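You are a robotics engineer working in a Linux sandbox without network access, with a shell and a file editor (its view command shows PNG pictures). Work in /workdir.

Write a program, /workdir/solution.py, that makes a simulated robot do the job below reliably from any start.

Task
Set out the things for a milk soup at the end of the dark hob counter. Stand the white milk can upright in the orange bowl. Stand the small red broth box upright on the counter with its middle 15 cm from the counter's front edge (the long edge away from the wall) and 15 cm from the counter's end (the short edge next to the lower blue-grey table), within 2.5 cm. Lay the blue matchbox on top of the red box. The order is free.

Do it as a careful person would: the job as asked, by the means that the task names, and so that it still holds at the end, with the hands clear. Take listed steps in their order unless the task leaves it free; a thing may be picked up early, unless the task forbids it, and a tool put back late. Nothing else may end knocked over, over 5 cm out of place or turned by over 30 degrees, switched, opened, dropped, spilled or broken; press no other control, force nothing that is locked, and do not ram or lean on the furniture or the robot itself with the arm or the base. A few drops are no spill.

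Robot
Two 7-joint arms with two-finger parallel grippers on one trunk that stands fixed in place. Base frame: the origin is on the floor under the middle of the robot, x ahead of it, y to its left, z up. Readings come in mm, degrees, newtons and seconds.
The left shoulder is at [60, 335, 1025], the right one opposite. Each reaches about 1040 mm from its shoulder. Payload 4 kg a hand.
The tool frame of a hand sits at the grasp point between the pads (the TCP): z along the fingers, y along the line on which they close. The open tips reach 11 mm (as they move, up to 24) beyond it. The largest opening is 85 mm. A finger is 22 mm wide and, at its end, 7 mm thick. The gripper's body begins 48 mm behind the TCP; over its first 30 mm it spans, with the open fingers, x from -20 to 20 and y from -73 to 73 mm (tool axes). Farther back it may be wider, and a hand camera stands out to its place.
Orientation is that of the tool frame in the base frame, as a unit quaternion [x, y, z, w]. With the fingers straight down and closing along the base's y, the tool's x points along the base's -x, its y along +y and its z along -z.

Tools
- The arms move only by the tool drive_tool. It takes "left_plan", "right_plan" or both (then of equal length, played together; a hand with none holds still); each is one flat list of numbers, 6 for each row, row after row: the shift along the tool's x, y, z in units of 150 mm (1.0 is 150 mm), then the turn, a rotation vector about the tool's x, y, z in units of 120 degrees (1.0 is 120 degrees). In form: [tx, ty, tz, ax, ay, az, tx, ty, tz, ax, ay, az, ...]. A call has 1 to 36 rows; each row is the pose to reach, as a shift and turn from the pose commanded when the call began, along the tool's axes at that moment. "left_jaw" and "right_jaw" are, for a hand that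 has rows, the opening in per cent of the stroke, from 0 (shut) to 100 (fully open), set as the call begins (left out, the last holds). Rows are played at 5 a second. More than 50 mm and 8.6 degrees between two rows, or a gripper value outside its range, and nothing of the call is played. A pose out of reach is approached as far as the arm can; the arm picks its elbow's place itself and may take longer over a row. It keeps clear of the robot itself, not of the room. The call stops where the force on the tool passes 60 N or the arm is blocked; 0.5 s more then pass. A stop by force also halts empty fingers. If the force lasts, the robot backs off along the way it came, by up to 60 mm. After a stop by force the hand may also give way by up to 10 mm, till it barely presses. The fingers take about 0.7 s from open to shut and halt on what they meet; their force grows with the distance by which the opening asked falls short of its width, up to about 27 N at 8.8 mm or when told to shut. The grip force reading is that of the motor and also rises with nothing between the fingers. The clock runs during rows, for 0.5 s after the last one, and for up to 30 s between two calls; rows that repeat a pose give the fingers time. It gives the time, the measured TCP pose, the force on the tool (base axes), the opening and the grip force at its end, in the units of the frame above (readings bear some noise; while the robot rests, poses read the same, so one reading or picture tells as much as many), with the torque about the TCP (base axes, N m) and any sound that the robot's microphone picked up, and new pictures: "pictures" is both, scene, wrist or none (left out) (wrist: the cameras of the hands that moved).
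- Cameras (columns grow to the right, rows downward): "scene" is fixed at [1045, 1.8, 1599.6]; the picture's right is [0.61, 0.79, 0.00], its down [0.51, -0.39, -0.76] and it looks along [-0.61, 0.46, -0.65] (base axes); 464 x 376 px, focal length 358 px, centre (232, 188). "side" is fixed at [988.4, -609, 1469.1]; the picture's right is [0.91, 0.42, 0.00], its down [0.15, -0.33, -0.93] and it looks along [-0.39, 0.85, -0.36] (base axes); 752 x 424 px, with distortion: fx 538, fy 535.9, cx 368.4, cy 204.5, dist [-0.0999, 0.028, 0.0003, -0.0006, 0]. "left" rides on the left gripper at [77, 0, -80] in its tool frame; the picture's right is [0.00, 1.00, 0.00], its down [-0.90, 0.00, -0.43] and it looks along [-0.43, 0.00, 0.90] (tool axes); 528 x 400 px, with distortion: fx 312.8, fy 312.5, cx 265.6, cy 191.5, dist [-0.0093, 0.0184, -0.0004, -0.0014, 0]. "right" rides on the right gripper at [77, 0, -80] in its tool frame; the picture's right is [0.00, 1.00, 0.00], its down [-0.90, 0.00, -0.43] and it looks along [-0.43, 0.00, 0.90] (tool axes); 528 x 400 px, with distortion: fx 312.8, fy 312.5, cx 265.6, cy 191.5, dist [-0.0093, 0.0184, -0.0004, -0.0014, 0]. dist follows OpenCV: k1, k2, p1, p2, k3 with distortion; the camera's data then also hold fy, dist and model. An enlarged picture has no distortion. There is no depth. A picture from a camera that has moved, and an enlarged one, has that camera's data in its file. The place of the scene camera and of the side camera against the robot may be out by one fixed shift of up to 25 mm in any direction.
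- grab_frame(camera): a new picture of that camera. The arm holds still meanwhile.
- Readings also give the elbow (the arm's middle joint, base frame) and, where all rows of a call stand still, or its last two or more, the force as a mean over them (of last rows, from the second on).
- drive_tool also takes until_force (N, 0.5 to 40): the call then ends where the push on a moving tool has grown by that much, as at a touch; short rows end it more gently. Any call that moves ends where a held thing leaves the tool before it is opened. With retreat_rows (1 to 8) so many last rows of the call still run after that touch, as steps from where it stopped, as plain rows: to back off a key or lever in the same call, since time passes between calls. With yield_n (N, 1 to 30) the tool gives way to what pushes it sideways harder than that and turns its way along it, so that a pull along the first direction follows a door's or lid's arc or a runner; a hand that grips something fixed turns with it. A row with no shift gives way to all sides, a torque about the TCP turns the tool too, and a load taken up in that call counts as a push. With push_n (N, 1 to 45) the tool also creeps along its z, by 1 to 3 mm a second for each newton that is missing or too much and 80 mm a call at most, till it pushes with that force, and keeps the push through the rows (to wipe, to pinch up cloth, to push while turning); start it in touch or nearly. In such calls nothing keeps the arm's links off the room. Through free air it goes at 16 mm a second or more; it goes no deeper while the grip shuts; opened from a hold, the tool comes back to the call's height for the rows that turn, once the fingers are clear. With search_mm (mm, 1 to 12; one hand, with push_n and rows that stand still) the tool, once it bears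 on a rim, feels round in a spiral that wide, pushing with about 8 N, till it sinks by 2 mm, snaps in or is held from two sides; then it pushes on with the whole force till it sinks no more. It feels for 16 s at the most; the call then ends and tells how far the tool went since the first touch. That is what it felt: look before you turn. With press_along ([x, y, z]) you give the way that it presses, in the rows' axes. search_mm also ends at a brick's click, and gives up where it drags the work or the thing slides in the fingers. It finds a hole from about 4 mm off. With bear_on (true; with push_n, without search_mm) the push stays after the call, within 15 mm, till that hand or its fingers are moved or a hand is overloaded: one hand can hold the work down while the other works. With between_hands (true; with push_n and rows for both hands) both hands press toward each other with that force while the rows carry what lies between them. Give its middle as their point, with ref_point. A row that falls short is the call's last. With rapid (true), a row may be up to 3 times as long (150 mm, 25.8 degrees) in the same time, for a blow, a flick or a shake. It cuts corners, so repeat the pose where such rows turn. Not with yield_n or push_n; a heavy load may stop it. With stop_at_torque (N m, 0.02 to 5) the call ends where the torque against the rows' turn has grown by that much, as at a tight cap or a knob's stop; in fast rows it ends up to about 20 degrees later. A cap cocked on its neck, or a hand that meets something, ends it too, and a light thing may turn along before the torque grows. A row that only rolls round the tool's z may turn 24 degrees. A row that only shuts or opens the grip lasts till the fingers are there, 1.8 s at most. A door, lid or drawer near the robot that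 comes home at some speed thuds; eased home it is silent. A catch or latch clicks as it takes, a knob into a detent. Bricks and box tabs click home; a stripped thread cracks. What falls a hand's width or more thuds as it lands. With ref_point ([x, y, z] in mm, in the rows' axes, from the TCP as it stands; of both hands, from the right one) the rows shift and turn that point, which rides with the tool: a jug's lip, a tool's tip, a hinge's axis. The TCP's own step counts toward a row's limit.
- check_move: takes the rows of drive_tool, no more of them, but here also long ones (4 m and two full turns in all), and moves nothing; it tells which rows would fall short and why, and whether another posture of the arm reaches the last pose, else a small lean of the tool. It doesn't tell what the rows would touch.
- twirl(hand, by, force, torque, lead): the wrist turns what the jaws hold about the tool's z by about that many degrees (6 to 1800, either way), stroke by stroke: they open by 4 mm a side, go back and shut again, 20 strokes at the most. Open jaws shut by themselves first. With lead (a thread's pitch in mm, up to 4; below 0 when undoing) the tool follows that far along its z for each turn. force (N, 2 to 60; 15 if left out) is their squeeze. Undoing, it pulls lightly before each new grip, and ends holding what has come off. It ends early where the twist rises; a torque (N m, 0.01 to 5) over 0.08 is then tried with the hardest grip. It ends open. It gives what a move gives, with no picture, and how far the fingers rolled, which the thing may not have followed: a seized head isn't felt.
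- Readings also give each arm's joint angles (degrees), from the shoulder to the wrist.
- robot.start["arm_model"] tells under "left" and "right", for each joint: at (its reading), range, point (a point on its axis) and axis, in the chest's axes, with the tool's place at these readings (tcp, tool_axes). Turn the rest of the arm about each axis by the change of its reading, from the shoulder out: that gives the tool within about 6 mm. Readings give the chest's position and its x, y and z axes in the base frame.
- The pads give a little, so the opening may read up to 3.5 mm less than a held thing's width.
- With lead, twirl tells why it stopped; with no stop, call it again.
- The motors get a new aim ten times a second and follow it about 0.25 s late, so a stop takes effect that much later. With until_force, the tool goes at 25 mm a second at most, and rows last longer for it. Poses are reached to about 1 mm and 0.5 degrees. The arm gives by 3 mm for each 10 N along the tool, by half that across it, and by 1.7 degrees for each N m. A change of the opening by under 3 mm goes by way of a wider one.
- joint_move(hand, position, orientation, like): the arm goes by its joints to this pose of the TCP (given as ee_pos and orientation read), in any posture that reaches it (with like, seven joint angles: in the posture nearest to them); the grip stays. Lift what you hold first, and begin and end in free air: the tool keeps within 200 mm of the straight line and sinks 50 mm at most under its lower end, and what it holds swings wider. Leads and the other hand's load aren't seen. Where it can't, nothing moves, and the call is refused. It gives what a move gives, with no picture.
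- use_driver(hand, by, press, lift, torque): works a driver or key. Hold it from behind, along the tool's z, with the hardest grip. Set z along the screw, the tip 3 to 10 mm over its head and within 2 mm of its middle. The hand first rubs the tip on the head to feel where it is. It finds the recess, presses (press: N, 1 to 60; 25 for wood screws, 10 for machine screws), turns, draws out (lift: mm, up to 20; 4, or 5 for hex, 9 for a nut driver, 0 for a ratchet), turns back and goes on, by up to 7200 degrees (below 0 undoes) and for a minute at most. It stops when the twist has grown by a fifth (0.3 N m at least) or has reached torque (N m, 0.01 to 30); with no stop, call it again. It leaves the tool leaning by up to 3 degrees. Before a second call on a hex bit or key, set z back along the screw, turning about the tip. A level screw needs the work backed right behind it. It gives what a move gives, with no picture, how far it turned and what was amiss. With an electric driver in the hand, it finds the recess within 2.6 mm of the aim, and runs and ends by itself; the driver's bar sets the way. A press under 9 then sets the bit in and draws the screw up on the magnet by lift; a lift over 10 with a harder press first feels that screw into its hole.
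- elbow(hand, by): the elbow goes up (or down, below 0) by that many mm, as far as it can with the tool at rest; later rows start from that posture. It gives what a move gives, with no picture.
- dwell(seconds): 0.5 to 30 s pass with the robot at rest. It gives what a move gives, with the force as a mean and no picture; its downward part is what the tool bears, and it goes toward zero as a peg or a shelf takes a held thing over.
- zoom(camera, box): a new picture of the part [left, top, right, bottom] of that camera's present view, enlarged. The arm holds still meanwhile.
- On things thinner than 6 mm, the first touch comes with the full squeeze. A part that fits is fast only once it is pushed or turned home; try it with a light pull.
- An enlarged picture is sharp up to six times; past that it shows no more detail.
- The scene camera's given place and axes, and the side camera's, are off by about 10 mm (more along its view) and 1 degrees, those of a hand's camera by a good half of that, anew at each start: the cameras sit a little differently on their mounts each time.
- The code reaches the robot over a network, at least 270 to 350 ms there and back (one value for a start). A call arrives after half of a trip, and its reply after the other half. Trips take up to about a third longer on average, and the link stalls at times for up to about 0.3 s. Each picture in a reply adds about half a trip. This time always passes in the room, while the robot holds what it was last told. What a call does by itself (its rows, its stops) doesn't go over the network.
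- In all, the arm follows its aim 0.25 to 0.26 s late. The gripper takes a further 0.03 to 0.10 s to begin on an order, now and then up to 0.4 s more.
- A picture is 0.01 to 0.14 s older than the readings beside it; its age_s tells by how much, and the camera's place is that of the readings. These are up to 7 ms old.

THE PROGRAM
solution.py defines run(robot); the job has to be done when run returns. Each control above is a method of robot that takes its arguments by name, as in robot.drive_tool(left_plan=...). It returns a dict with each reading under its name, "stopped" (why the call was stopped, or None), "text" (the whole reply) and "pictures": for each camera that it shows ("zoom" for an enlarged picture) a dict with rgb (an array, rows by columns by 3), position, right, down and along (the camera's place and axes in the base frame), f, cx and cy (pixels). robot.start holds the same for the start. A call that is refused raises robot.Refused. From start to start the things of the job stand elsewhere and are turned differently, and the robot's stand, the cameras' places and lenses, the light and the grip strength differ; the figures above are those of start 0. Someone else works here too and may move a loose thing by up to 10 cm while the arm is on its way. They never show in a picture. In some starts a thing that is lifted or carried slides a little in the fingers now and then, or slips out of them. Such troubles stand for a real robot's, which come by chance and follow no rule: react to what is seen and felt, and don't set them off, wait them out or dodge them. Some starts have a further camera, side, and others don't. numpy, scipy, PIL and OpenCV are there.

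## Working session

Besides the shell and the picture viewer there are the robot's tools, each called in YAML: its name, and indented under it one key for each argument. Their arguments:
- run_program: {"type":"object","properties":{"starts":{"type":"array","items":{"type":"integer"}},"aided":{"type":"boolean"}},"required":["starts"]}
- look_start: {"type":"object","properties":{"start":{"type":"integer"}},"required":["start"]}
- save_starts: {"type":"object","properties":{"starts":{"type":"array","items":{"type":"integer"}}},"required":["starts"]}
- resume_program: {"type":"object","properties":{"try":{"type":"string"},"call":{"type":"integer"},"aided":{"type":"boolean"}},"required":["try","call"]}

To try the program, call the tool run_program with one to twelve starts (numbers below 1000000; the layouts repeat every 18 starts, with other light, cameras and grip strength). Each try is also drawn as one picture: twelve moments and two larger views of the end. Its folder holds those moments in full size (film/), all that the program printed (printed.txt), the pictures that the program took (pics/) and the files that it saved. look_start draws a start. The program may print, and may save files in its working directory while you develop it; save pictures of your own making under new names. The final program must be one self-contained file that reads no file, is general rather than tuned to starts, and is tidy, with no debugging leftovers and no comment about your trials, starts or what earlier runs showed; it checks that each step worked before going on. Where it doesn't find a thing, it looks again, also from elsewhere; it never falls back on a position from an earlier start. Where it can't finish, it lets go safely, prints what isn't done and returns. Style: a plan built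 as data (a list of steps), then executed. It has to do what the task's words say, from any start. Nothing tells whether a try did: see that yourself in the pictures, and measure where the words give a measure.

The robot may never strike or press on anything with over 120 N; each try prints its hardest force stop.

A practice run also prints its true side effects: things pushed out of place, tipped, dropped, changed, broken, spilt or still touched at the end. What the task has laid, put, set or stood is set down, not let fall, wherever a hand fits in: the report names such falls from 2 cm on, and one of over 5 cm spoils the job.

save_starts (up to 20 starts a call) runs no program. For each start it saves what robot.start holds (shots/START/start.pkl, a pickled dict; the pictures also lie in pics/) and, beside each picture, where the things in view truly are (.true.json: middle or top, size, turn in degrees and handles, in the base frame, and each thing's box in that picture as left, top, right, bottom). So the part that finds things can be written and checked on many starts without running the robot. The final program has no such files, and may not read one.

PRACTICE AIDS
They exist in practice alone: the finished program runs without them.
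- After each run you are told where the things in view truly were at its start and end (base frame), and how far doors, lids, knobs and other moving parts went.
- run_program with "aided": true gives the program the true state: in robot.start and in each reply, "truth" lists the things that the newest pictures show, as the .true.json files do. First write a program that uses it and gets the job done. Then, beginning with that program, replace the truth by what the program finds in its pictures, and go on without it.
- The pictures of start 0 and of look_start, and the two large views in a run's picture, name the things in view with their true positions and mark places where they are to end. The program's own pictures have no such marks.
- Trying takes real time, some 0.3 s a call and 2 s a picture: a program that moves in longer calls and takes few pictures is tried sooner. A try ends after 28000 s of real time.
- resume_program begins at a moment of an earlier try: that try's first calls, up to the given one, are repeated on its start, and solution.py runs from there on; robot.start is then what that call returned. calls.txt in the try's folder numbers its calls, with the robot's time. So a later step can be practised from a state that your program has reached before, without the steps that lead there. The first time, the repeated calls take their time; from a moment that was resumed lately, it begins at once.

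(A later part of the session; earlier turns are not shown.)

View /tmp/sc_a.png

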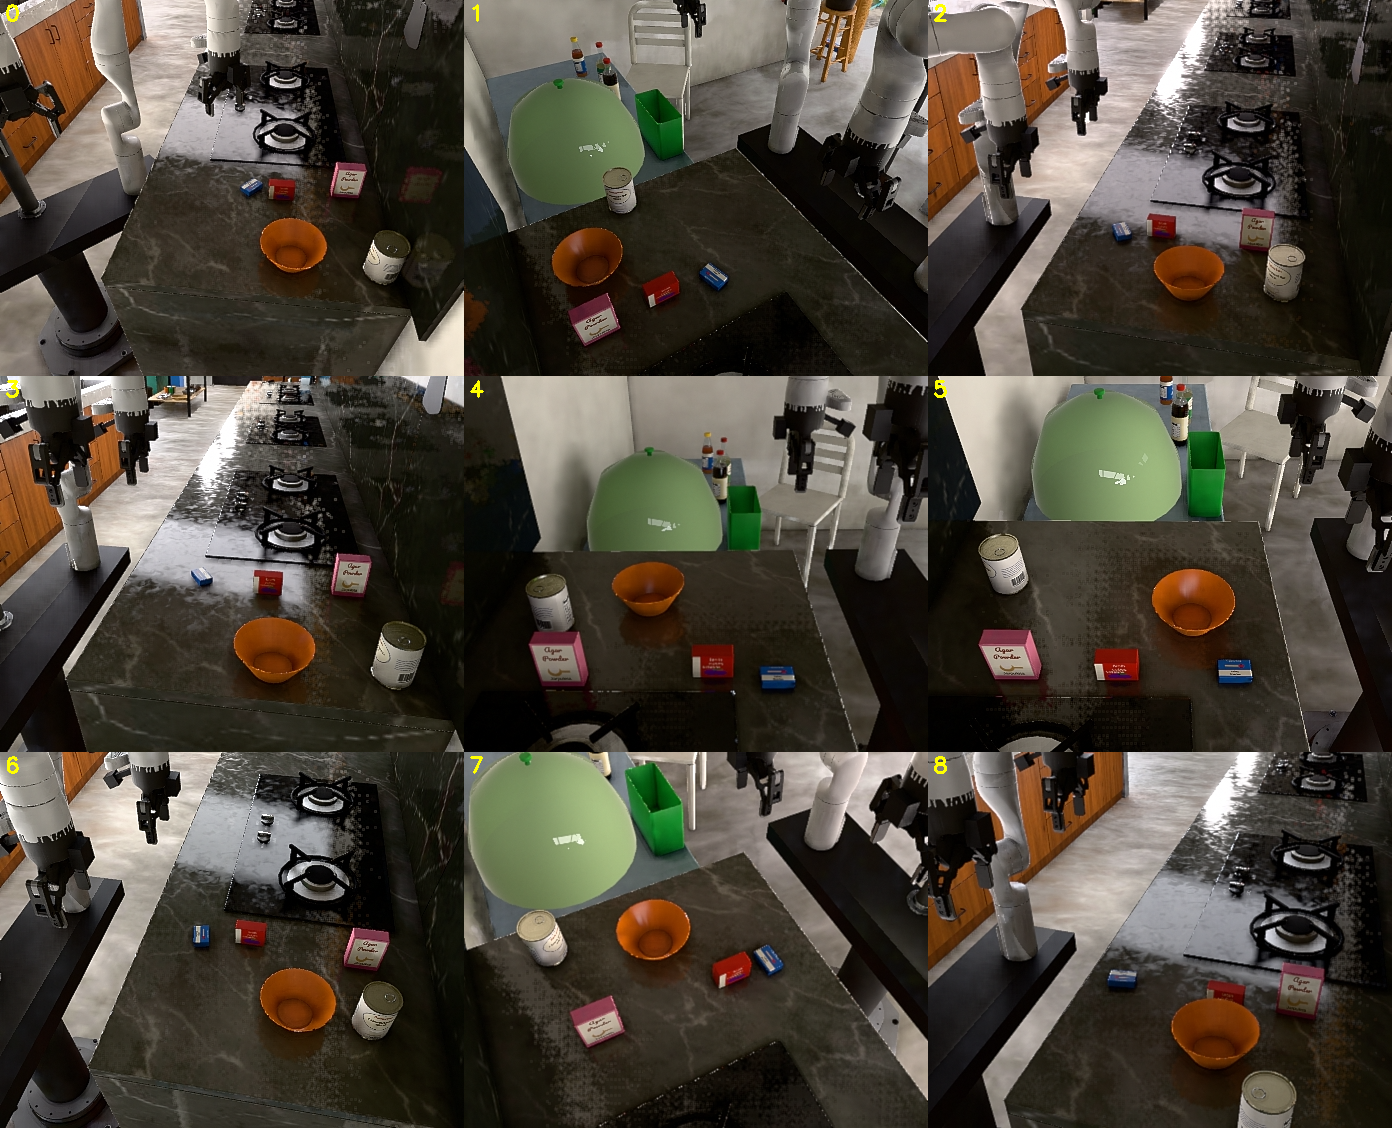

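View /tmp/sc_b.png

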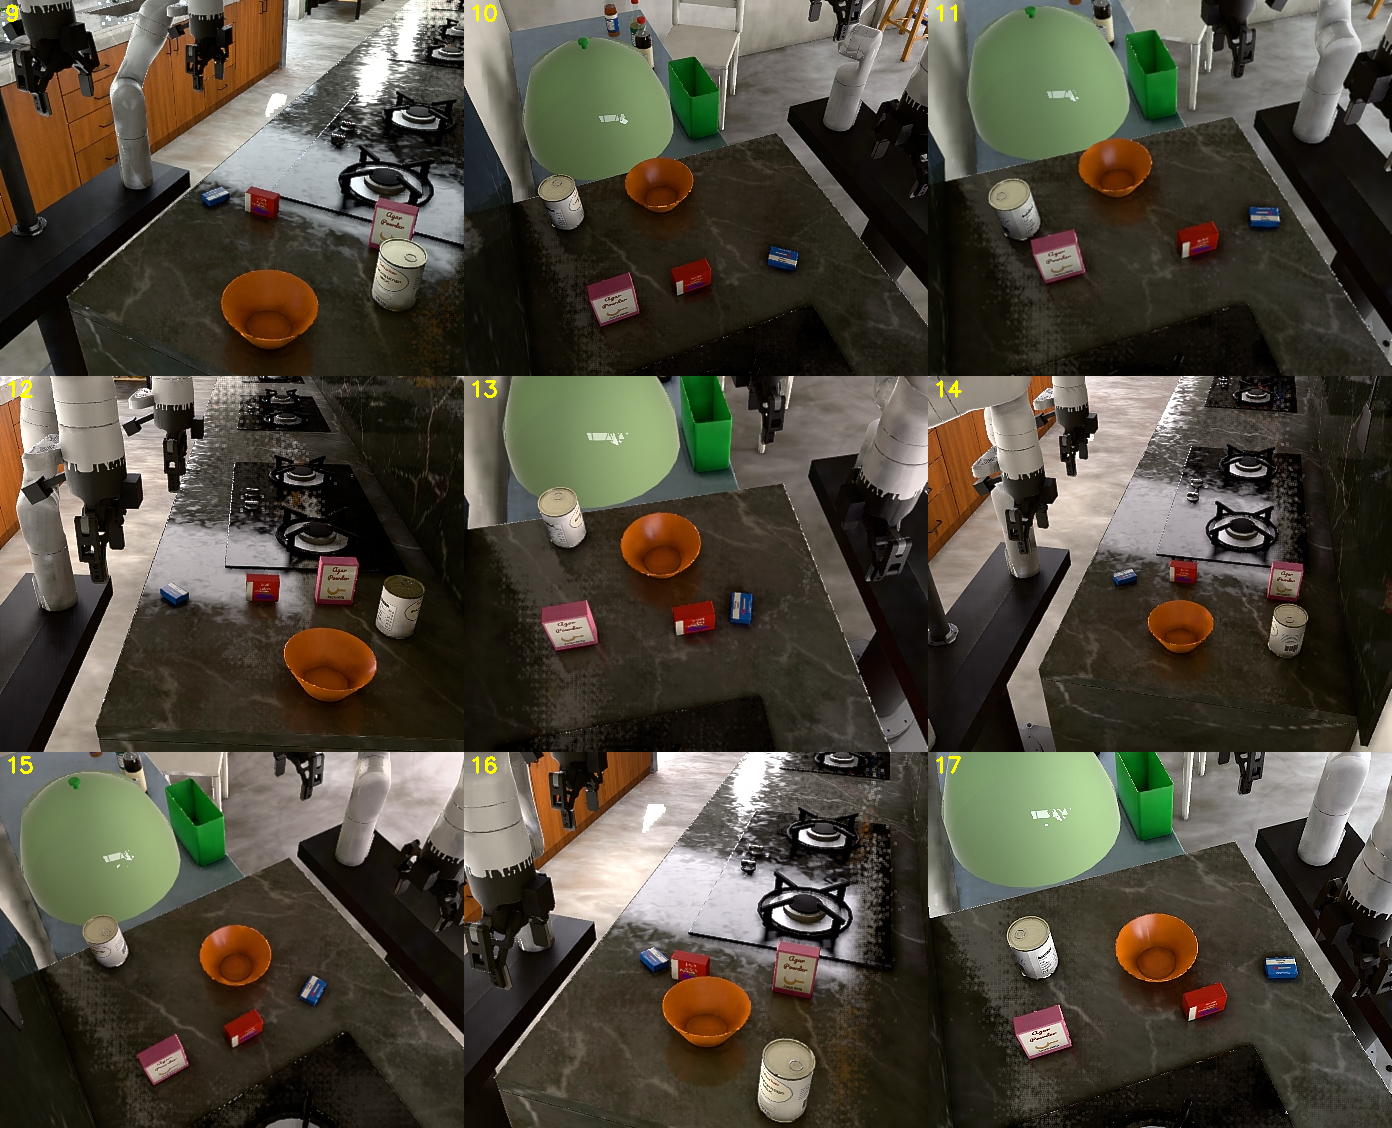

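View /tmp/l_a.png

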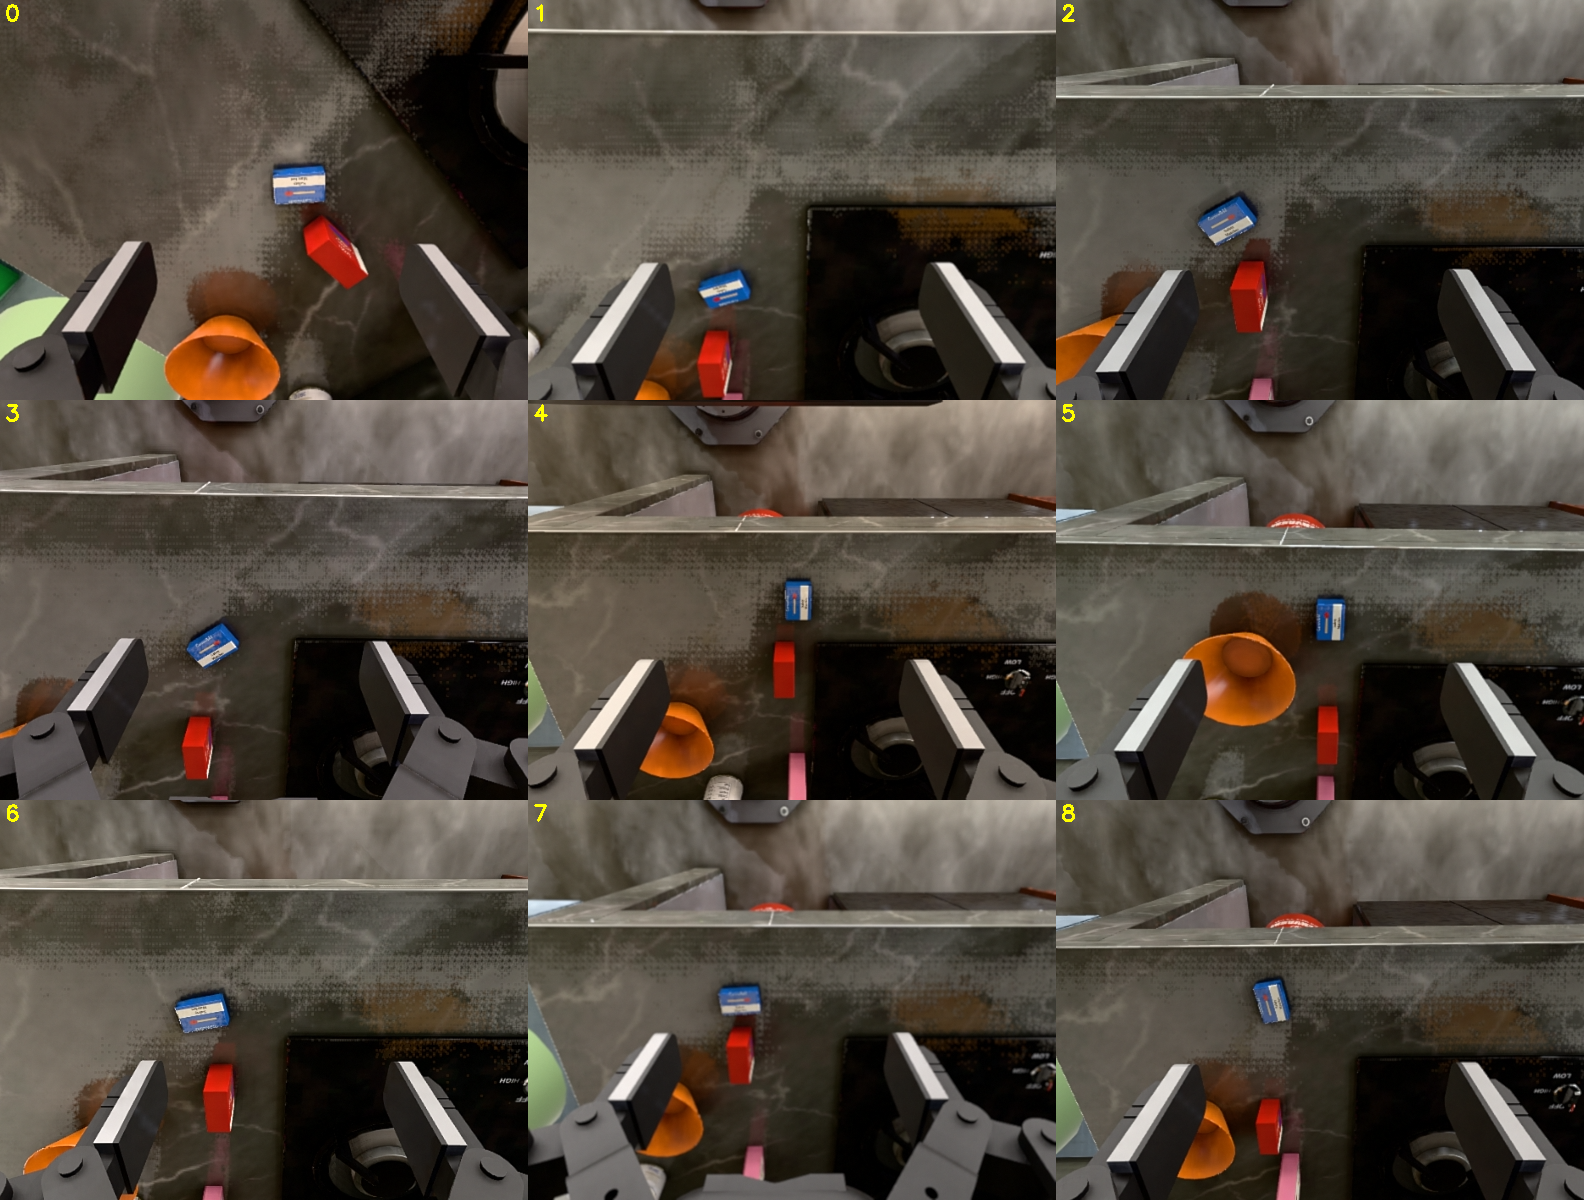

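View /tmp/r_a.png

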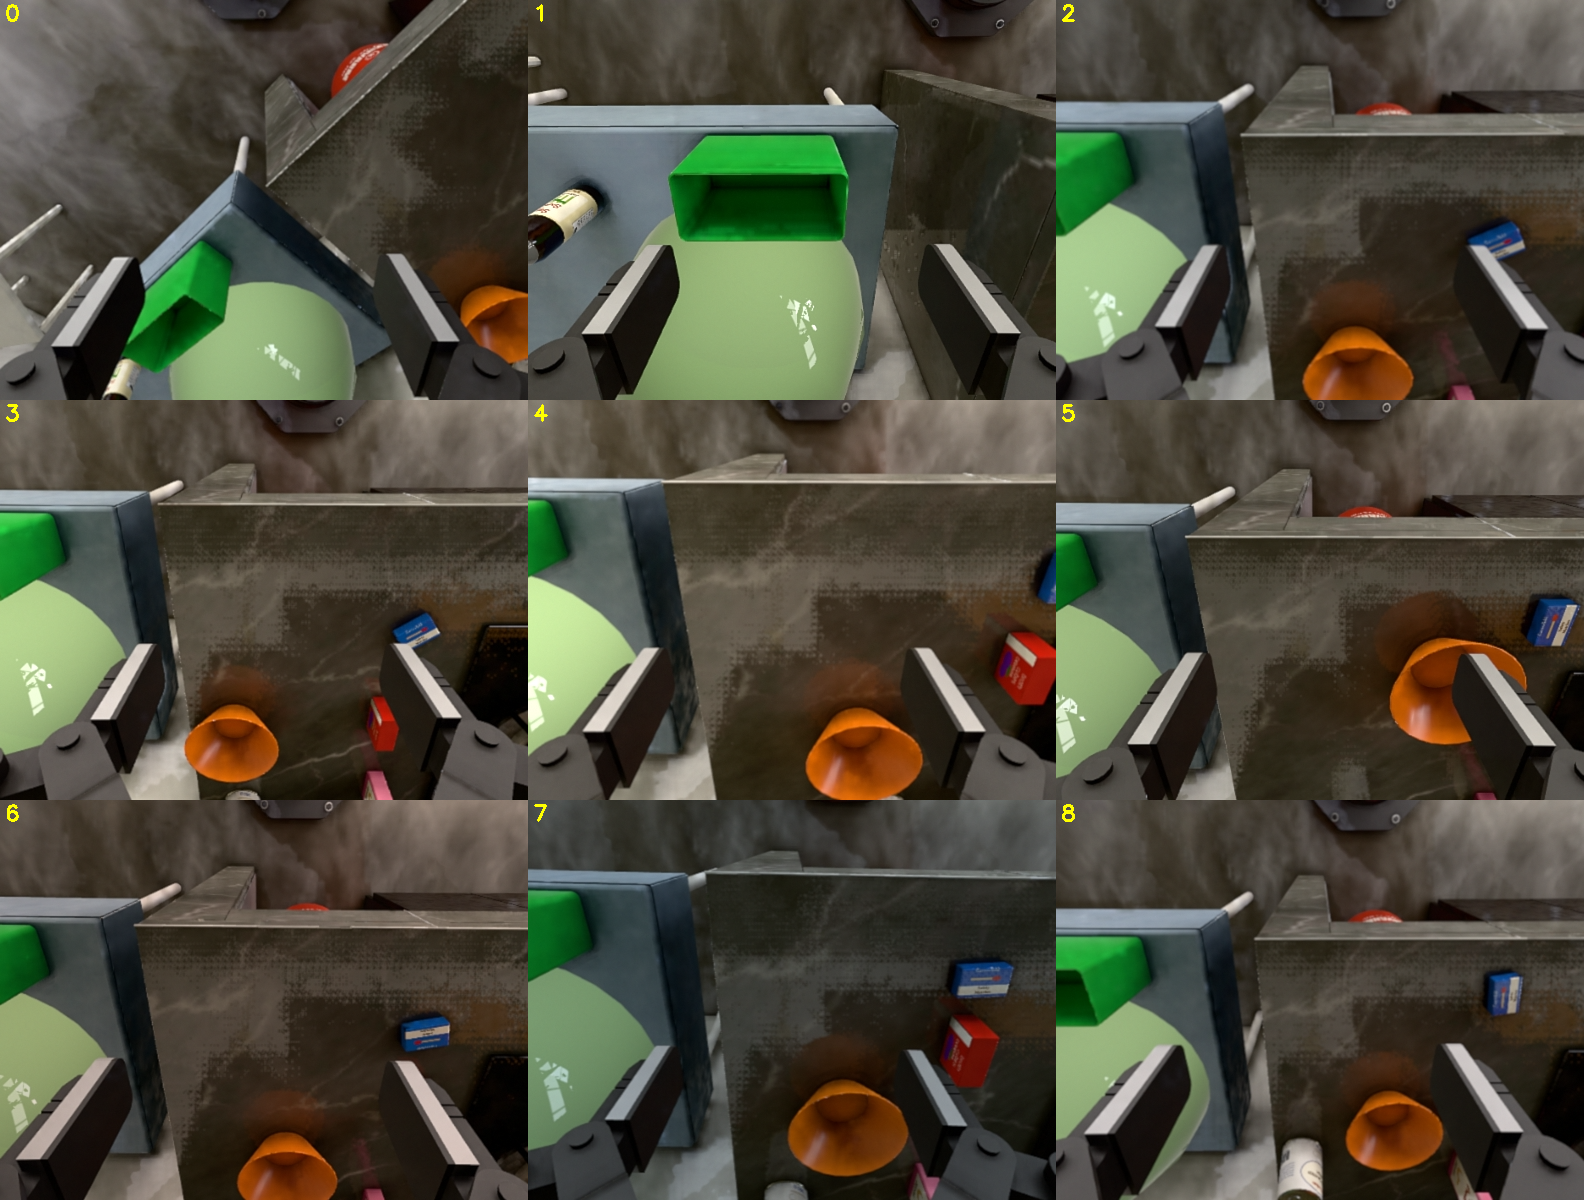

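look_start:
  start: 5

```text
t: 0.0
left_ee_pos: [343.3, 153.8, 1198.3]
left_orientation: [0.0, 1.0, 0.0, 0.0]
left_contact_force: [0.2, -0.8, 1.1]
left_ft_torque: [0.03, 0.0, 0.02]
left_finger_gap: 85.2
left_finger_force: 0.0
left_joint angles: [28.7, 3.6, -3.3, 74.8, 0.2, 101.6, 148.1]
left_elbow: [86.0, 323.4, 1444.6]
right_ee_pos: [362.3, -100.8, 1147.6]
right_orientation: [0.0, 1.0, 0.0, 0.0]
right_contact_force: [-0.1, -0.2, 0.1]
right_ft_torque: [0.02, 0.0, 0.03]
right_finger_gap: 85.3
right_finger_force: 0.1
right_joint angles: [36.0, 9.0, -1.1, 78.0, 0.2, 93.0, 142.9]
right_elbow: [116.1, -296.0, 1440.4]
chest position: [0.1, 0.1, 1024.8]
chest axes: [[1.0, 0.0, 0.0], [0.0, 1.0, 0.0], [0.0, 0.0, 1.0]]
pictures: runs/002_start5/pics/000_scene.png, runs/002_start5/pics/000_right.png, runs/002_start5/pics/000_left.png, runs/002_start5/pics/000_side.png
```

View /workdir/runs/002_start5/pics/000_scene.png

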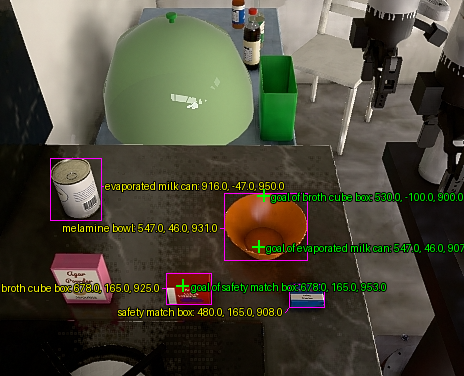

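```bash
cd /workdir; cat > /tmp/cams.py <<'E'
import pickle, json, numpy as np
from scipy.spatial.transform import Rotation as R
np.set_printoptions(precision=3,suppress=True,linewidth=200)
for i in range(18):
    s=pickle.load(open(f'shots/{i}/start.pkl','rb'))
    for h in ('left','right'):
        p=s['pictures'][h]; Rm=R.from_quat(s[h+'_orientation']).as_matrix()
        print(i,h,Rm.T@(p['position']-s[h+'_ee_pos']),Rm.T@p['along'],Rm.T@p['right'],p['f'],p['cx'],p['cy'],p.get('dist'),p['rgb'].shape, s[h+'_joint angles'])
for i in range(18):
    s=pickle.load(open(f'shots/{i}/start.pkl','rb'))
    for h in ('scene','side'):
        p=s['pictures'][h]
        print(i,h,p['position'],p['along'],p['f'],p['cx'],p['cy'],p.get('dist'),p['rgb'].shape)
E
python3 /tmp/cams.py
```

```text
0 left [ 75.5   0.  -80.2] [-0.431  0.     0.902] [0.002 1.    0.001] 312.8 265.6 191.5 [-0.009  0.018 -0.    -0.001  0.   ] (400, 528, 3) [0.9, 7.1, 32.6, 81.1, -3.8, 92.8, -148.7]
0 right [ 77.14   -0.379 -80.257] [-0.431 -0.001  0.902] [0.002 1.    0.001] 312.8 265.6 191.5 [-0.009  0.018 -0.    -0.001  0.   ] (400, 528, 3) [50.5, 30.6, -0.3, 31.8, 0.2, 117.5, 129.3]
1 left [ 76.84    0.94  -80.156] [-0.43   0.002  0.903] [ 0.002  1.    -0.001] 312.8 265.6 191.5 [-0.009  0.018 -0.    -0.001  0.   ] (400, 528, 3) [-18.5, 14.1, -51.7, 77.0, 11.1, 94.0, 148.5]
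1 right [ 76.6  -0.4 -80.2] [-0.431 -0.     0.902] [0.001 1.    0.001] 312.8 265.6 191.5 [-0.009  0.018 -0.    -0.001  0.   ] (400, 528, 3) [-43.9, 4.7, 0.7, 83.0, -0.1, 92.4, -135.3]
2 left [ 76.4  -1.3 -80.3] [-0.432 -0.001  0.902] [-0.     1.     0.001] 312.8 265.6 191.5 [-0.009  0.018 -0.    -0.001  0.   ] (400, 528, 3) [-29.5, 16.3, -65.9, 78.5, 14.8, 94.6, 145.7]
2 right [ 77.7   0.4 -80. ] [-0.432 -0.001  0.902] [-0.001  1.     0.001] 312.8 265.6 191.5 [-0.009  0.018 -0.    -0.001  0.   ] (400, 528, 3) [36.0, 8.8, -1.0, 78.2, 0.1, 93.0, 143.0]
3 left [ 77.601   0.645 -80.   ] [-0.431 -0.001  0.902] [0.001 1.    0.001] 312.8 265.6 191.5 [-0.009  0.018 -0.    -0.001  0.   ] (400, 528, 3) [20.0, 7.4, -17.7, 80.3, 2.2, 92.6, 142.5]
3 right [ 76.6   0.  -79.9] [-0.432 -0.001  0.902] [-0.001  1.     0.001] 312.8 265.6 191.5 [-0.009  0.018 -0.    -0.001  0.   ] (400, 528, 3) [29.8, 2.6, -0.7, 72.8, 0.0, 104.6, 149.5]
4 left [ 77.038  -1.054 -79.954] [-0.429  0.     0.903] [0.001 1.    0.   ] 312.8 265.6 191.5 [-0.009  0.018 -0.    -0.001  0.   ] (400, 528, 3) [49.8, -5.8, 22.4, 76.6, 2.4, 108.7, 153.3]
4 right [ 77.301   0.645 -80.1  ] [-0.43   0.     0.903] [0.001 1.    0.001] 312.8 265.6 191.5 [-0.009  0.018 -0.    -0.001  0.   ] (400, 528, 3) [38.3, 12.4, -1.9, 73.7, 0.4, 93.9, 139.8]
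5 left [ 76.5   1.2 -80.2] [-0.431  0.     0.902] [-0.001  1.    -0.001] 312.8 265.6 191.5 [-0.009  0.018 -0.    -0.001  0.   ] (400, 528, 3) [28.7, 3.6, -3.3, 74.8, 0.2, 101.6, 148.1]
5 right [ 76.7  -0.6 -80. ] [-0.431  0.001  0.902] [-0.001  1.    -0.002] 312.8 265.6 191.5 [-0.009  0.018 -0.    -0.001  0.   ] (400, 528, 3) [36.0, 9.0, -1.1, 78.0, 0.2, 93.0, 142.9]
6 left [ 78.201   0.284 -80.001] [-0.43  -0.001  0.903] [0.    1.    0.001] 312.8 265.6 191.5 [-0.009  0.018 -0.    -0.001  0.   ] (400, 528, 3) [-2.8, 11.4, -30.3, 76.7, 5.7, 93.3, 153.4]
6 right [ 76.4     0.047 -80.2  ] [-0.43  -0.001  0.903] [0.001 1.    0.001] 312.8 265.6 191.5 [-0.009  0.018 -0.    -0.001  0.   ] (400, 528, 3) [35.5, 9.8, -2.1, 69.9, 0.4, 100.3, 142.5]
7 left [ 75.7   0.3 -80. ] [-0.431 -0.001  0.902] [-0.002  1.    -0.   ] 312.8 265.6 191.5 [-0.009  0.018 -0.    -0.001  0.   ] (400, 528, 3) [31.6, 7.6, -3.4, 66.3, 0.5, 106.1, 145.2]
7 right [ 77.499  -0.655 -79.9  ] [-0.432  0.001  0.902] [-0.001  1.    -0.001] 312.8 265.6 191.5 [-0.009  0.018 -0.    -0.001  0.   ] (400, 528, 3) [-0.1, 16.0, -35.1, 72.0, 9.1, 94.7, 146.8]
8 left [ 76.9  -1.1 -80.2] [-0.431 -0.001  0.902] [-0.001  1.     0.001] 312.8 265.6 191.5 [-0.009  0.018 -0.    -0.001  0.   ] (400, 528, 3) [21.8, 2.9, -9.3, 71.9, 0.5, 105.3, 149.1]
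8 right [ 77.3   0.6 -80.2] [-0.431 -0.001  0.902] [-0.001  1.     0.001] 312.8 265.6 191.5 [-0.009  0.018 -0.    -0.001  0.   ] (400, 528, 3) [29.3, 2.6, -0.9, 71.2, 0.0, 106.2, 149.7]
9 left [ 77.7   0.7 -80.1] [-0.43  -0.002  0.903] [-0.001  1.     0.002] 312.8 265.6 191.5 [-0.009  0.018 -0.    -0.001  0.   ] (400, 528, 3) [-44.9, 27.2, -95.7, 82.2, 27.4, 99.5, 133.4]
9 right [ 76.6   0.  -80.1] [-0.429 -0.002  0.903] [-0.001  1.     0.002] 312.8 265.6 191.5 [-0.009  0.018 -0.    -0.001  0.   ] (400, 528, 3) [25.6, 7.4, -10.1, 65.7, 1.3, 107.0, 144.8]
10 left [ 77.94    0.7   -79.956] [-0.429  0.001  0.903] [-0.     1.    -0.001] 312.8 265.6 191.5 [-0.009  0.018 -0.    -0.001  0.   ] (400, 528, 3) [-15.6, 12.7, -46.1, 77.4, 9.1, 93.6, 150.8]
10 right [ 76.3   0.4 -79.6] [-0.429  0.001  0.903] [-0.     1.    -0.001] 312.8 265.6 191.5 [-0.009  0.018 -0.    -0.001  0.   ] (400, 528, 3) [30.7, 7.2, -4.0, 65.9, 0.5, 106.9, 145.5]
11 left [ 75.4  -0.1 -80.1] [-0.431  0.001  0.902] [ 0.001  1.    -0.001] 312.8 265.6 191.5 [-0.009  0.018 -0.    -0.001  0.   ] (400, 528, 3) [26.5, 7.7, -9.6, 66.0, 1.3, 106.4, 144.4]
11 right [ 77.539  -0.455 -80.355] [-0.43   0.003  0.903] [ 0.002  1.    -0.002] 312.8 265.6 191.5 [-0.009  0.018 -0.    -0.001  0.   ] (400, 528, 3) [-16.0, 13.5, -48.1, 76.9, 10.0, 93.8, 149.5]
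12 left [ 75.5    -0.34  -80.001] [-0.43  -0.     0.903] [-0.001  1.     0.   ] 312.8 265.6 191.5 [-0.009  0.018 -0.    -0.001  0.   ] (400, 528, 3) [-17.8, 13.2, -49.3, 77.5, 10.1, 93.7, 150.0]
12 right [ 78.099  -0.356 -80.1  ] [-0.43   0.001  0.903] [ 0.001  1.    -0.001] 312.8 265.6 191.5 [-0.009  0.018 -0.    -0.001  0.   ] (400, 528, 3) [33.4, 7.7, -2.8, 79.6, 0.4, 92.8, 143.8]
13 left [ 75.3  -0.6 -78.3] [-0.43  -0.001  0.903] [-0.001  1.     0.   ] 312.8 265.6 191.5 [-0.009  0.018 -0.    -0.001  0.   ] (400, 528, 3) [30.6, 7.1, -5.5, 80.2, 0.7, 92.7, 144.0]
13 right [ 79.3   0.2 -79.1] [-0.43  -0.001  0.903] [-0.001  1.     0.001] 312.8 265.6 191.5 [-0.009  0.018 -0.    -0.001  0.   ] (400, 528, 3) [-0.2, 13.9, -31.5, 74.0, 7.2, 94.0, 149.9]
14 left [ 77.899  -0.456 -79.8  ] [-0.431  0.     0.902] [-0.001  1.    -0.   ] 312.8 265.6 191.5 [-0.009  0.018 -0.    -0.001  0.   ] (400, 528, 3) [17.8, 2.9, -13.3, 70.9, 0.7, 106.2, 149.1]
14 right [ 76.7   0.7 -79.9] [-0.431 -0.     0.903] [-0.003  1.    -0.001] 312.8 265.6 191.5 [-0.009  0.018 -0.    -0.001  0.   ] (400, 528, 3) [33.0, 5.7, 0.2, 68.2, 0.0, 106.1, 147.1]
15 left [ 76.   -0.7 -79.8] [-0.431 -0.001  0.902] [-0.001  1.     0.   ] 312.8 265.6 191.5 [-0.009  0.018 -0.    -0.001  0.   ] (400, 528, 3) [32.5, 8.8, -5.1, 78.2, 0.8, 93.0, 142.4]
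15 right [ 77.7   0.  -80.2] [-0.431 -0.001  0.902] [-0.001  1.     0.   ] 312.8 265.6 191.5 [-0.009  0.018 -0.    -0.001  0.   ] (400, 528, 3) [-41.7, 10.4, -68.1, 76.5, 9.8, 99.5, 155.6]
16 left [ 76.898  -1.254 -80.2  ] [-0.43   0.001  0.903] [ 0.001  1.    -0.   ] 312.8 265.6 191.5 [-0.009  0.018 -0.    -0.001  0.   ] (400, 528, 3) [27.1, 1.9, -3.3, 76.7, 0.1, 101.5, 149.7]
16 right [ 77.3   0.3 -79.9] [-0.43   0.     0.903] [-0.001  1.    -0.   ] 312.8 265.6 191.5 [-0.009  0.018 -0.    -0.001  0.   ] (400, 528, 3) [-6.5, 14.2, -39.1, 74.8, 8.9, 94.1, 148.9]
17 left [ 77.9  -0.3 -80. ] [-0.431  0.     0.902] [0.001 1.    0.   ] 312.8 265.6 191.5 [-0.009  0.018 -0.    -0.001  0.   ] (400, 528, 3) [-5.9, 14.4, -38.7, 74.5, 8.9, 94.1, 148.7]
17 right [ 76.6   0.4 -80.2] [-0.432  0.001  0.902] [ 0.     1.    -0.001] 312.8 265.6 191.5 [-0.009  0.018 -0.    -0.001  0.   ] (400, 528, 3) [-38.2, 13.6, -69.3, 81.3, 12.7, 93.7, 150.2]
0 scene [1045.     1.8 1599.6] [-0.605  0.464 -0.647] 358.0 232.0 188.0 None (376, 464, 3)
0 side [ 988.4 -609.  1469.1] [-0.39   0.846 -0.363] 538.0 368.4 204.5 [-0.1    0.028  0.    -0.001  0.   ] (424, 752, 3)
1 scene [ 866.   467.3 1633.7] [-0.332 -0.614 -0.716] 359.6 232.0 188.0 None (376, 464, 3)
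1 side [  713.4 -1037.7  1337.2] [-0.241  0.937 -0.252] 538.0 368.4 204.5 [-0.1    0.028  0.    -0.001  0.   ] (424, 752, 3)
2 scene [ 824.5 -944.4 1669.5] [-0.184  0.832 -0.523] 516.5 232.0 188.0 None (376, 464, 3)
2 side [ 324.2  763.5 1211.5] [ 0.356 -0.919 -0.168] 538.0 368.4 204.5 [-0.1    0.028  0.    -0.001  0.   ] (424, 752, 3)
3 scene [ 694.9 -787.8 1487.2] [-0.097  0.841 -0.533] 399.2 232.0 188.0 None (376, 464, 3)
3 side [ 686.3  654.  1334.8] [-0.105 -0.925 -0.364] 503.3 368.4 204.5 [-0.1    0.028  0.    -0.001  0.   ] (424, 752, 3)
4 scene [ 541.   733.6 1491.4] [ 0.03  -0.837 -0.546] 432.3 232.0 188.0 None (376, 464, 3)
4 side [ 763.3 -648.  1409.7] [-0.271  0.862 -0.429] 538.0 368.4 204.5 [-0.1    0.028  0.    -0.001  0.   ] (424, 752, 3)
5 scene [ 600.8  603.9 1600.8] [ 0.004 -0.719 -0.695] 457.9 232.0 188.0 None (376, 464, 3)
5 side [  -1.9 -864.3 1528.4] [ 0.501  0.75  -0.432] 538.0 368.4 204.5 [-0.1    0.028  0.    -0.001  0.   ] (424, 752, 3)
6 scene [ 695.7 -555.8 1664.1] [-0.113  0.671 -0.733] 421.8 232.0 188.0 None (376, 464, 3)
6 side [  611.8 -1119.9  1360.6] [-0.012  0.965 -0.263] 538.0 368.4 204.5 [-0.1    0.028  0.    -0.001  0.   ] (424, 752, 3)
7 scene [ 835.3  435.5 1721.1] [-0.236 -0.502 -0.832] 442.8 232.0 188.0 None (376, 464, 3)
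7 side [  511.1 -1093.7  1542.9] [ 0.081  0.902 -0.424] 538.0 368.4 204.5 [-0.1    0.028  0.    -0.001  0.   ] (424, 752, 3)
8 scene [ 775.5 -709.3 1553. ] [-0.233  0.788 -0.57 ] 516.5 232.0 188.0 None (376, 464, 3)
8 side [ 829.4  712.8 1352.9] [-0.308 -0.863 -0.401] 490.9 368.4 204.5 [-0.1    0.028  0.    -0.001  0.   ] (424, 752, 3)
9 scene [ 926.5 -614.7 1494.7] [-0.39   0.748 -0.536] 464.0 232.0 188.0 None (376, 464, 3)
9 side [ 285.3 -701.4 1301.1] [ 0.33   0.884 -0.332] 510.4 368.4 204.5 [-0.1    0.028  0.    -0.001  0.   ] (424, 752, 3)
10 scene [ 873.9  545.4 1642.7] [-0.245 -0.63  -0.737] 421.8 232.0 188.0 None (376, 464, 3)
10 side [ 933.8 -660.6 1374.3] [-0.363  0.84  -0.404] 538.0 368.4 204.5 [-0.1    0.028  0.    -0.001  0.   ] (424, 752, 3)
11 scene [ 749.7  465.2 1666. ] [-0.203 -0.616 -0.761] 456.9 232.0 188.0 None (376, 464, 3)
11 side [ 611.9 -821.5 1393.6] [-0.065  0.905 -0.42 ] 538.0 368.4 204.5 [-0.1    0.028  0.    -0.001  0.   ] (424, 752, 3)
12 scene [ 549.8 -687.7 1494. ] [-0.027  0.847 -0.53 ] 463.2 232.0 188.0 None (376, 464, 3)
12 side [ 853.5  728.8 1356.3] [-0.295 -0.866 -0.403] 486.2 368.4 204.5 [-0.1    0.028  0.    -0.001  0.   ] (424, 752, 3)
13 scene [ 679.6  491.4 1717.9] [-0.121 -0.58  -0.806] 516.1 232.0 188.0 None (376, 464, 3)
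13 side [ 411.4 -784.5 1428. ] [ 0.154  0.878 -0.453] 538.0 368.4 204.5 [-0.1    0.028  0.    -0.001  0.   ] (424, 752, 3)
14 scene [ 725.  -897.4 1761.6] [-0.149  0.791 -0.593] 516.5 232.0 188.0 None (376, 464, 3)
14 side [ 799.1  727.4 1416.9] [-0.257 -0.843 -0.472] 488.5 368.4 204.5 [-0.1    0.028  0.    -0.001  0.   ] (424, 752, 3)
15 scene [ 850.7  342.3 1723.7] [-0.276 -0.482 -0.832] 426.0 232.0 188.0 None (376, 464, 3)
15 side [ 800.6 -826.5 1381.4] [-0.267  0.886 -0.38 ] 538.0 368.4 204.5 [-0.1    0.028  0.    -0.001  0.   ] (424, 752, 3)
16 scene [ 788.7 -626.5 1557.8] [-0.242  0.773 -0.587] 516.5 232.0 188.0 None (376, 464, 3)
16 side [ 739.4  772.5 1364.7] [-0.207 -0.892 -0.402] 512.8 368.4 204.5 [-0.1    0.028  0.    -0.001  0.   ] (424, 752, 3)
17 scene [ 766.3  436.7 1708.5] [-0.202 -0.554 -0.808] 503.2 232.0 188.0 None (376, 464, 3)
17 side [ 646.8 -774.  1400.6] [-0.142  0.892 -0.428] 538.0 368.4 204.5 [-0.1    0.028  0.    -0.001  0.   ] (424, 752, 3)
```

```bash
mkdir -p /workdir/dev; cd /workdir; cat > dev/lib0.py <<'E'
import pickle, time, os
import numpy as np, cv2
from scipy.spatial.transform import Rotation as Rot
np.set_printoptions(precision=2,suppress=True,linewidth=200)
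DOWN=np.diag([1.,-1.,-1.])
SH={'left':np.array([60,335,1025.]),'right':np.array([60,-335,1025.])}
def rz(a): return Rot.from_euler('z',a,degrees=True).as_matrix()
def wrap(a): return (a+180)%360-180
def orient(heading,tilt=0,roll=0):
    return rz(heading)@Rot.from_euler('y',-tilt,degrees=True).as_matrix()@DOWN@rz(roll)
def split(R):
    z=R[:,2]; ax=np.cross([0,0,-1.],z); s=np.linalg.norm(ax)
    sw=ax/max(s,1e-9)*np.arctan2(s,-z[2])
    x=Rot.from_rotvec(-sw).apply(R[:,0])
    return sw,np.degrees(np.arctan2(x[1],x[0]))
def join(sw,h): return Rot.from_rotvec(sw).as_matrix()@rz(h)@DOWN
class Bot:
    def __init__(s,robot):
        s.r=robot; s.last=robot.start; s.log=[robot.start]; s.truth={}; s.note(robot.start)
    def note(s,r):
        for t in r.get('truth') or []:
            if isinstance(t,dict): s.truth[t['name']]=t
    def call(s,name,**k):
        r=getattr(s.r,name)(**k)
        if 'left_ee_pos' in r: s.last=r
        r['call']=(name,{a:b for a,b in k.items() if 'plan' not in a})
        s.log.append(r); s.note(r); return r
    def pose(s,h): return np.array(s.last[h+'_ee_pos']),Rot.from_quat(s.last[h+'_orientation']).as_matrix()
    def out(s,h,p):
        d=p-SH[h]; return np.degrees(np.arctan2(d[1],d[0]))
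    def path(s,h,p1,R1,step=35,turn=7.5):
        p0,R0=s.pose(h); sw0,h0=split(R0); sw1,h1=split(R1)
        t0=wrap(h0-s.out(h,p0)); j7=s.last[h+'_joint angles'][6]*(-1 if h=='left' else 1)
        t0=j7+wrap(t0-j7)
        h0=s.out(h,p0)+t0; h1=s.out(h,p1)+wrap(h1-s.out(h,p1))
        n=int(np.ceil(max(np.linalg.norm(p1-p0)/step,(abs(h1-h0)+np.degrees(np.linalg.norm(sw1-sw0)))/turn,1)))
        return [(p0+(p1-p0)*u,join(sw0+(sw1-sw0)*u,h0+(h1-h0)*u)) for u in np.arange(1,n+1)/n]
    def rows(s,h,poses):
        p0,R0=s.pose(h); o=[]
        for p,R in poses: o+=list(R0.T@(p-p0)/150)+list(Rot.from_matrix(R0.T@R).as_rotvec(degrees=True)/120)
        return [float(v) for v in o]
    def go(s,h,p,R,step=35,jaw=None,pictures=None,hold=1,**k):
        P=s.path(h,np.array(p,float),R,step); P+=[P[-1]]*hold
        while P:
            c,P=P[:22] if len(P)>22 and step>10 else P[:36],P[22:] if len(P)>22 and step>10 else P[36:]
            a={h+'_plan':s.rows(h,c)}
            if jaw is not None: a[h+'_jaw']=jaw
            if pictures and not P: a['pictures']=pictures
            r=s.call('drive_tool',**a,**k)
            if r['stopped']: break
        pp,RR=s.pose(h)
        print(h,'t',r['t'],'err',pp-p,round(np.degrees(Rot.from_matrix(RR.T@R).magnitude()),2),'J',r[h+'_joint angles'],'F',r[h+'_contact_force'],'gap',r[h+'_finger_gap'],r[h+'_finger_force'],'stop',r['stopped'])
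        return r
    def save(s): pickle.dump(s.log,open('log.pkl','wb'))
E
cat dev/lib0.py > solution.py; cat >> solution.py <<'E'
def run(robot):
    b=Bot(robot)
    print(os.getcwd(), robot.start.keys()); print(robot.start.get('truth'))
    try:
        r=b.go('left',[400,400,1180],orient(10,0),pictures='both'); print(r['text']); print(r.keys())
        r=b.go('right',[520,-60,1100],orient(0,0),pictures='both')
        z=b.call('zoom',camera='scene',box=[232,0,464,188]); print(z['text'], z.keys()); 
        b.call('grab_frame',camera='side')
        r=b.go('right',[560,-20,1100],orient(90,0),pictures='both')
        z=b.call('zoom',camera='scene',box=[180,0,412,188])
        c=b.call('check_move',right_plan=b.rows('right',[(np.array([916,-47,975.]),orient(18,t)) for t in (60,50,40,30)])); print(c)
        r=b.go('right',[560,0,1150],orient(30,25),pictures='wrist')
        r=b.go('right',[560,60,1100],orient(90,20),pictures='wrist')
        r=b.go('right',[560,60,1100],orient(30,20,60),pictures='wrist')
        r=b.go('right',[780,-100,1100],orient(20,45),pictures='both')
        r=b.go('right',[850,-70,1060],orient(18,50),pictures='both')
        z=b.call('zoom',camera='right',box=[132,50,396,250]); print(z['text'])
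        r=b.go('right',[450,-200,1150],orient(20,20),pictures='wrist')
        r=b.go('right',[450,-200,1150],orient(20,20),jaw=0,hold=5,pictures='wrist')
        r=b.go('right',[450,-200,1150],orient(20,20),jaw=50,hold=5,pictures='wrist')
    finally:
        b.save()
E
```

```text
(no output)
```

run_program:
  starts: [5]
  aided: true

```text
start 5: the program ran to its end; ended at 47 s after 18 calls; force stops 0; side effects: none; picture: runs/003_start5/film.png
truly, at the start (base frame, mm): evaporated milk can middle [916.0, -47.0, 950.0], turned 112.0 degrees; melamine bowl middle [547.0, 46.0, 931.0], turned 102.0 degrees; broth cube box middle [678.0, 165.0, 925.0], turned -180.0 degrees; hob counter end top top [670.0, -20.0, 900.0], turned -180.0 degrees; safety match box middle [480.0, 165.0, 908.0], turned -180.0 degrees
truly, at the end (base frame, mm): evaporated milk can middle [916.0, -47.0, 950.0], turned 112.0 degrees; melamine bowl middle [547.0, 46.0, 931.0], turned 102.0 degrees; broth cube box middle [678.0, 165.0, 925.0], turned -180.0 degrees; hob counter end top top [670.0, -20.0, 900.0], turned -180.0 degrees; safety match box middle [480.0, 165.0, 908.0], turned -180.0 degrees; far hob right knob middle [620.0, 542.0, 917.0], turned to 0.0 degrees (shut 0.0, open 160.0); far hob left knob middle [620.0, 638.0, 917.0], turned to 0.0 degrees (shut 0.0, open 160.0)
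truly, parts that move: far hob right knob turns from 0 (shut) to 160 (open) degrees: 0 at the start, 0 to 0 on the way, 0 at the end; far hob left knob turns from 0 (shut) to 160 (open) degrees: 0 at the start, 0 to 0 on the way, 0 at the end
clear posture reaches the last pose from here; it does with the tool turned by [9.0, -29.0, 0.0] degrees about the base axes)', 'truth': [{'name': 'evaporated milk can', 'centre': [916.0, -47.0, 950.0], 'size': [74.0, 74.0, 100.0], 'yaw': 112.0, 'tilt': 0, 'foot_top_z': [900.0, 1000.0]}, {'name': 'melamine bowl', 'centre': [547.0, 46.0, 931.0], 'size': [150.0, 143.0, 62.0], 'yaw': 102.0, 'tilt': 0, 'foot_top_z': [900.0, 962.0]}, {'name': 'broth cube box', 'centre': [678.0, 165.0, 925.0], 'size': [70.0, 30.0, 50.0], 'yaw': -180.0, 'tilt': 0, 'foot_top_z': [900.0, 950.0]}, {'name': 'hob counter end top', 'top': [670.0, -20.0, 900.0], 'size': [480.0, 360.0], 'yaw': -180.0}, {'name': 'safety match box', 'centre': [480.0, 165.0, 908.0], 'size': [55.0, 36.0, 16.0], 'yaw': -180.0, 'tilt': 0, 'foot_top_z': [900.0, 916.0]}, {'name': 'far hob right knob', 'centre': [620.0, 542.0, 917.0], 'handles': [[620.0, 542.0, 926.0]], 'moves': 'turns', 'axis': [0.0, 0.0, -1.0], 'pivot': [620.0, 542.0, 908.0], 'now': 0.0, 'shut_open': [0.0, 160.0]}, {'name': 'agar powder box', 'centre': [850.0, 165.0, 950.0], 'size': [75.0, 30.0, 100.0], 'yaw': -180.0, 'tilt': 0, 'foot_top_z': [900.0, 1000.0]}, {'name': 'far hob left knob', 'centre': [620.0, 638.0, 917.0], 'handles': [[620.0, 638.0, 926.0]], 'moves': 'turns', 'axis': [0.0, 0.0, -1.0], 'pivot': [620.0, 638.0, 908.0], 'now': 0.0, 'shut_open': [0.0, 160.0]}], 'pictures': {}, 'call': ('check_move', {})}
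right t 23.4 err [-0.9  0.1  0.9] 0.23 J [49.2, 21.7, 24.3, 66.9, -10.1, 67.9, 3.2] F [0.3, -0.5, -0.3] gap 85.3 0.0 stop None
right t 27.0 err [ 0.3 -1.   0.2] 0.16 J [31.8, 38.5, 6.5, 44.9, -21.9, 87.4, 62.0] F [0.2, 0.2, 0.0] gap 85.3 0.1 stop None
right t 32.0 err [0.4 0.4 0.2] 0.28 J [57.3, 32.9, 36.3, 59.2, -19.8, 73.1, -56.3] F [-0.1, 0.5, -0.5] gap 85.3 0.0 stop None
right t 35.5 err [-0.6  1.  -2. ] 0.28 J [26.5, 33.4, 18.2, 68.5, -23.3, 36.1, 18.3] F [-0.4, 0.3, -0.2] gap 85.3 0.0 stop None
right t 37.5 err [ 1.5 -0.6  0.3] 0.27 J [26.4, 43.8, 18.2, 60.1, -24.6, 28.5, 15.3] F [-0.1, 0.1, -0.5] gap 85.3 0.0 stop None
1.99 times; it has an f, cx and cy of its own
right t 42.0 err [-3.1 -4.9  0.1] 0.35 J [41.1, -2.9, 23.0, 93.5, 0.3, 68.9, 2.3] F [1.1, 0.3, -0.7] gap 85.3 0.0 stop None
right t 44.2 err [0.9 2.6 0.3] 0.36 J [41.3, -1.6, 22.7, 92.2, 0.0, 69.5, 1.2] F [0.2, -0.4, 0.1] gap 0.2 30.3 stop None
right t 46.4 err [-0.1  0.2 -0.2] 0.32 J [41.3, -2.2, 22.6, 92.9, 0.4, 68.9, 1.2] F [-0.3, 0.3, 0.1] gap 42.9 0.2 stop None
```

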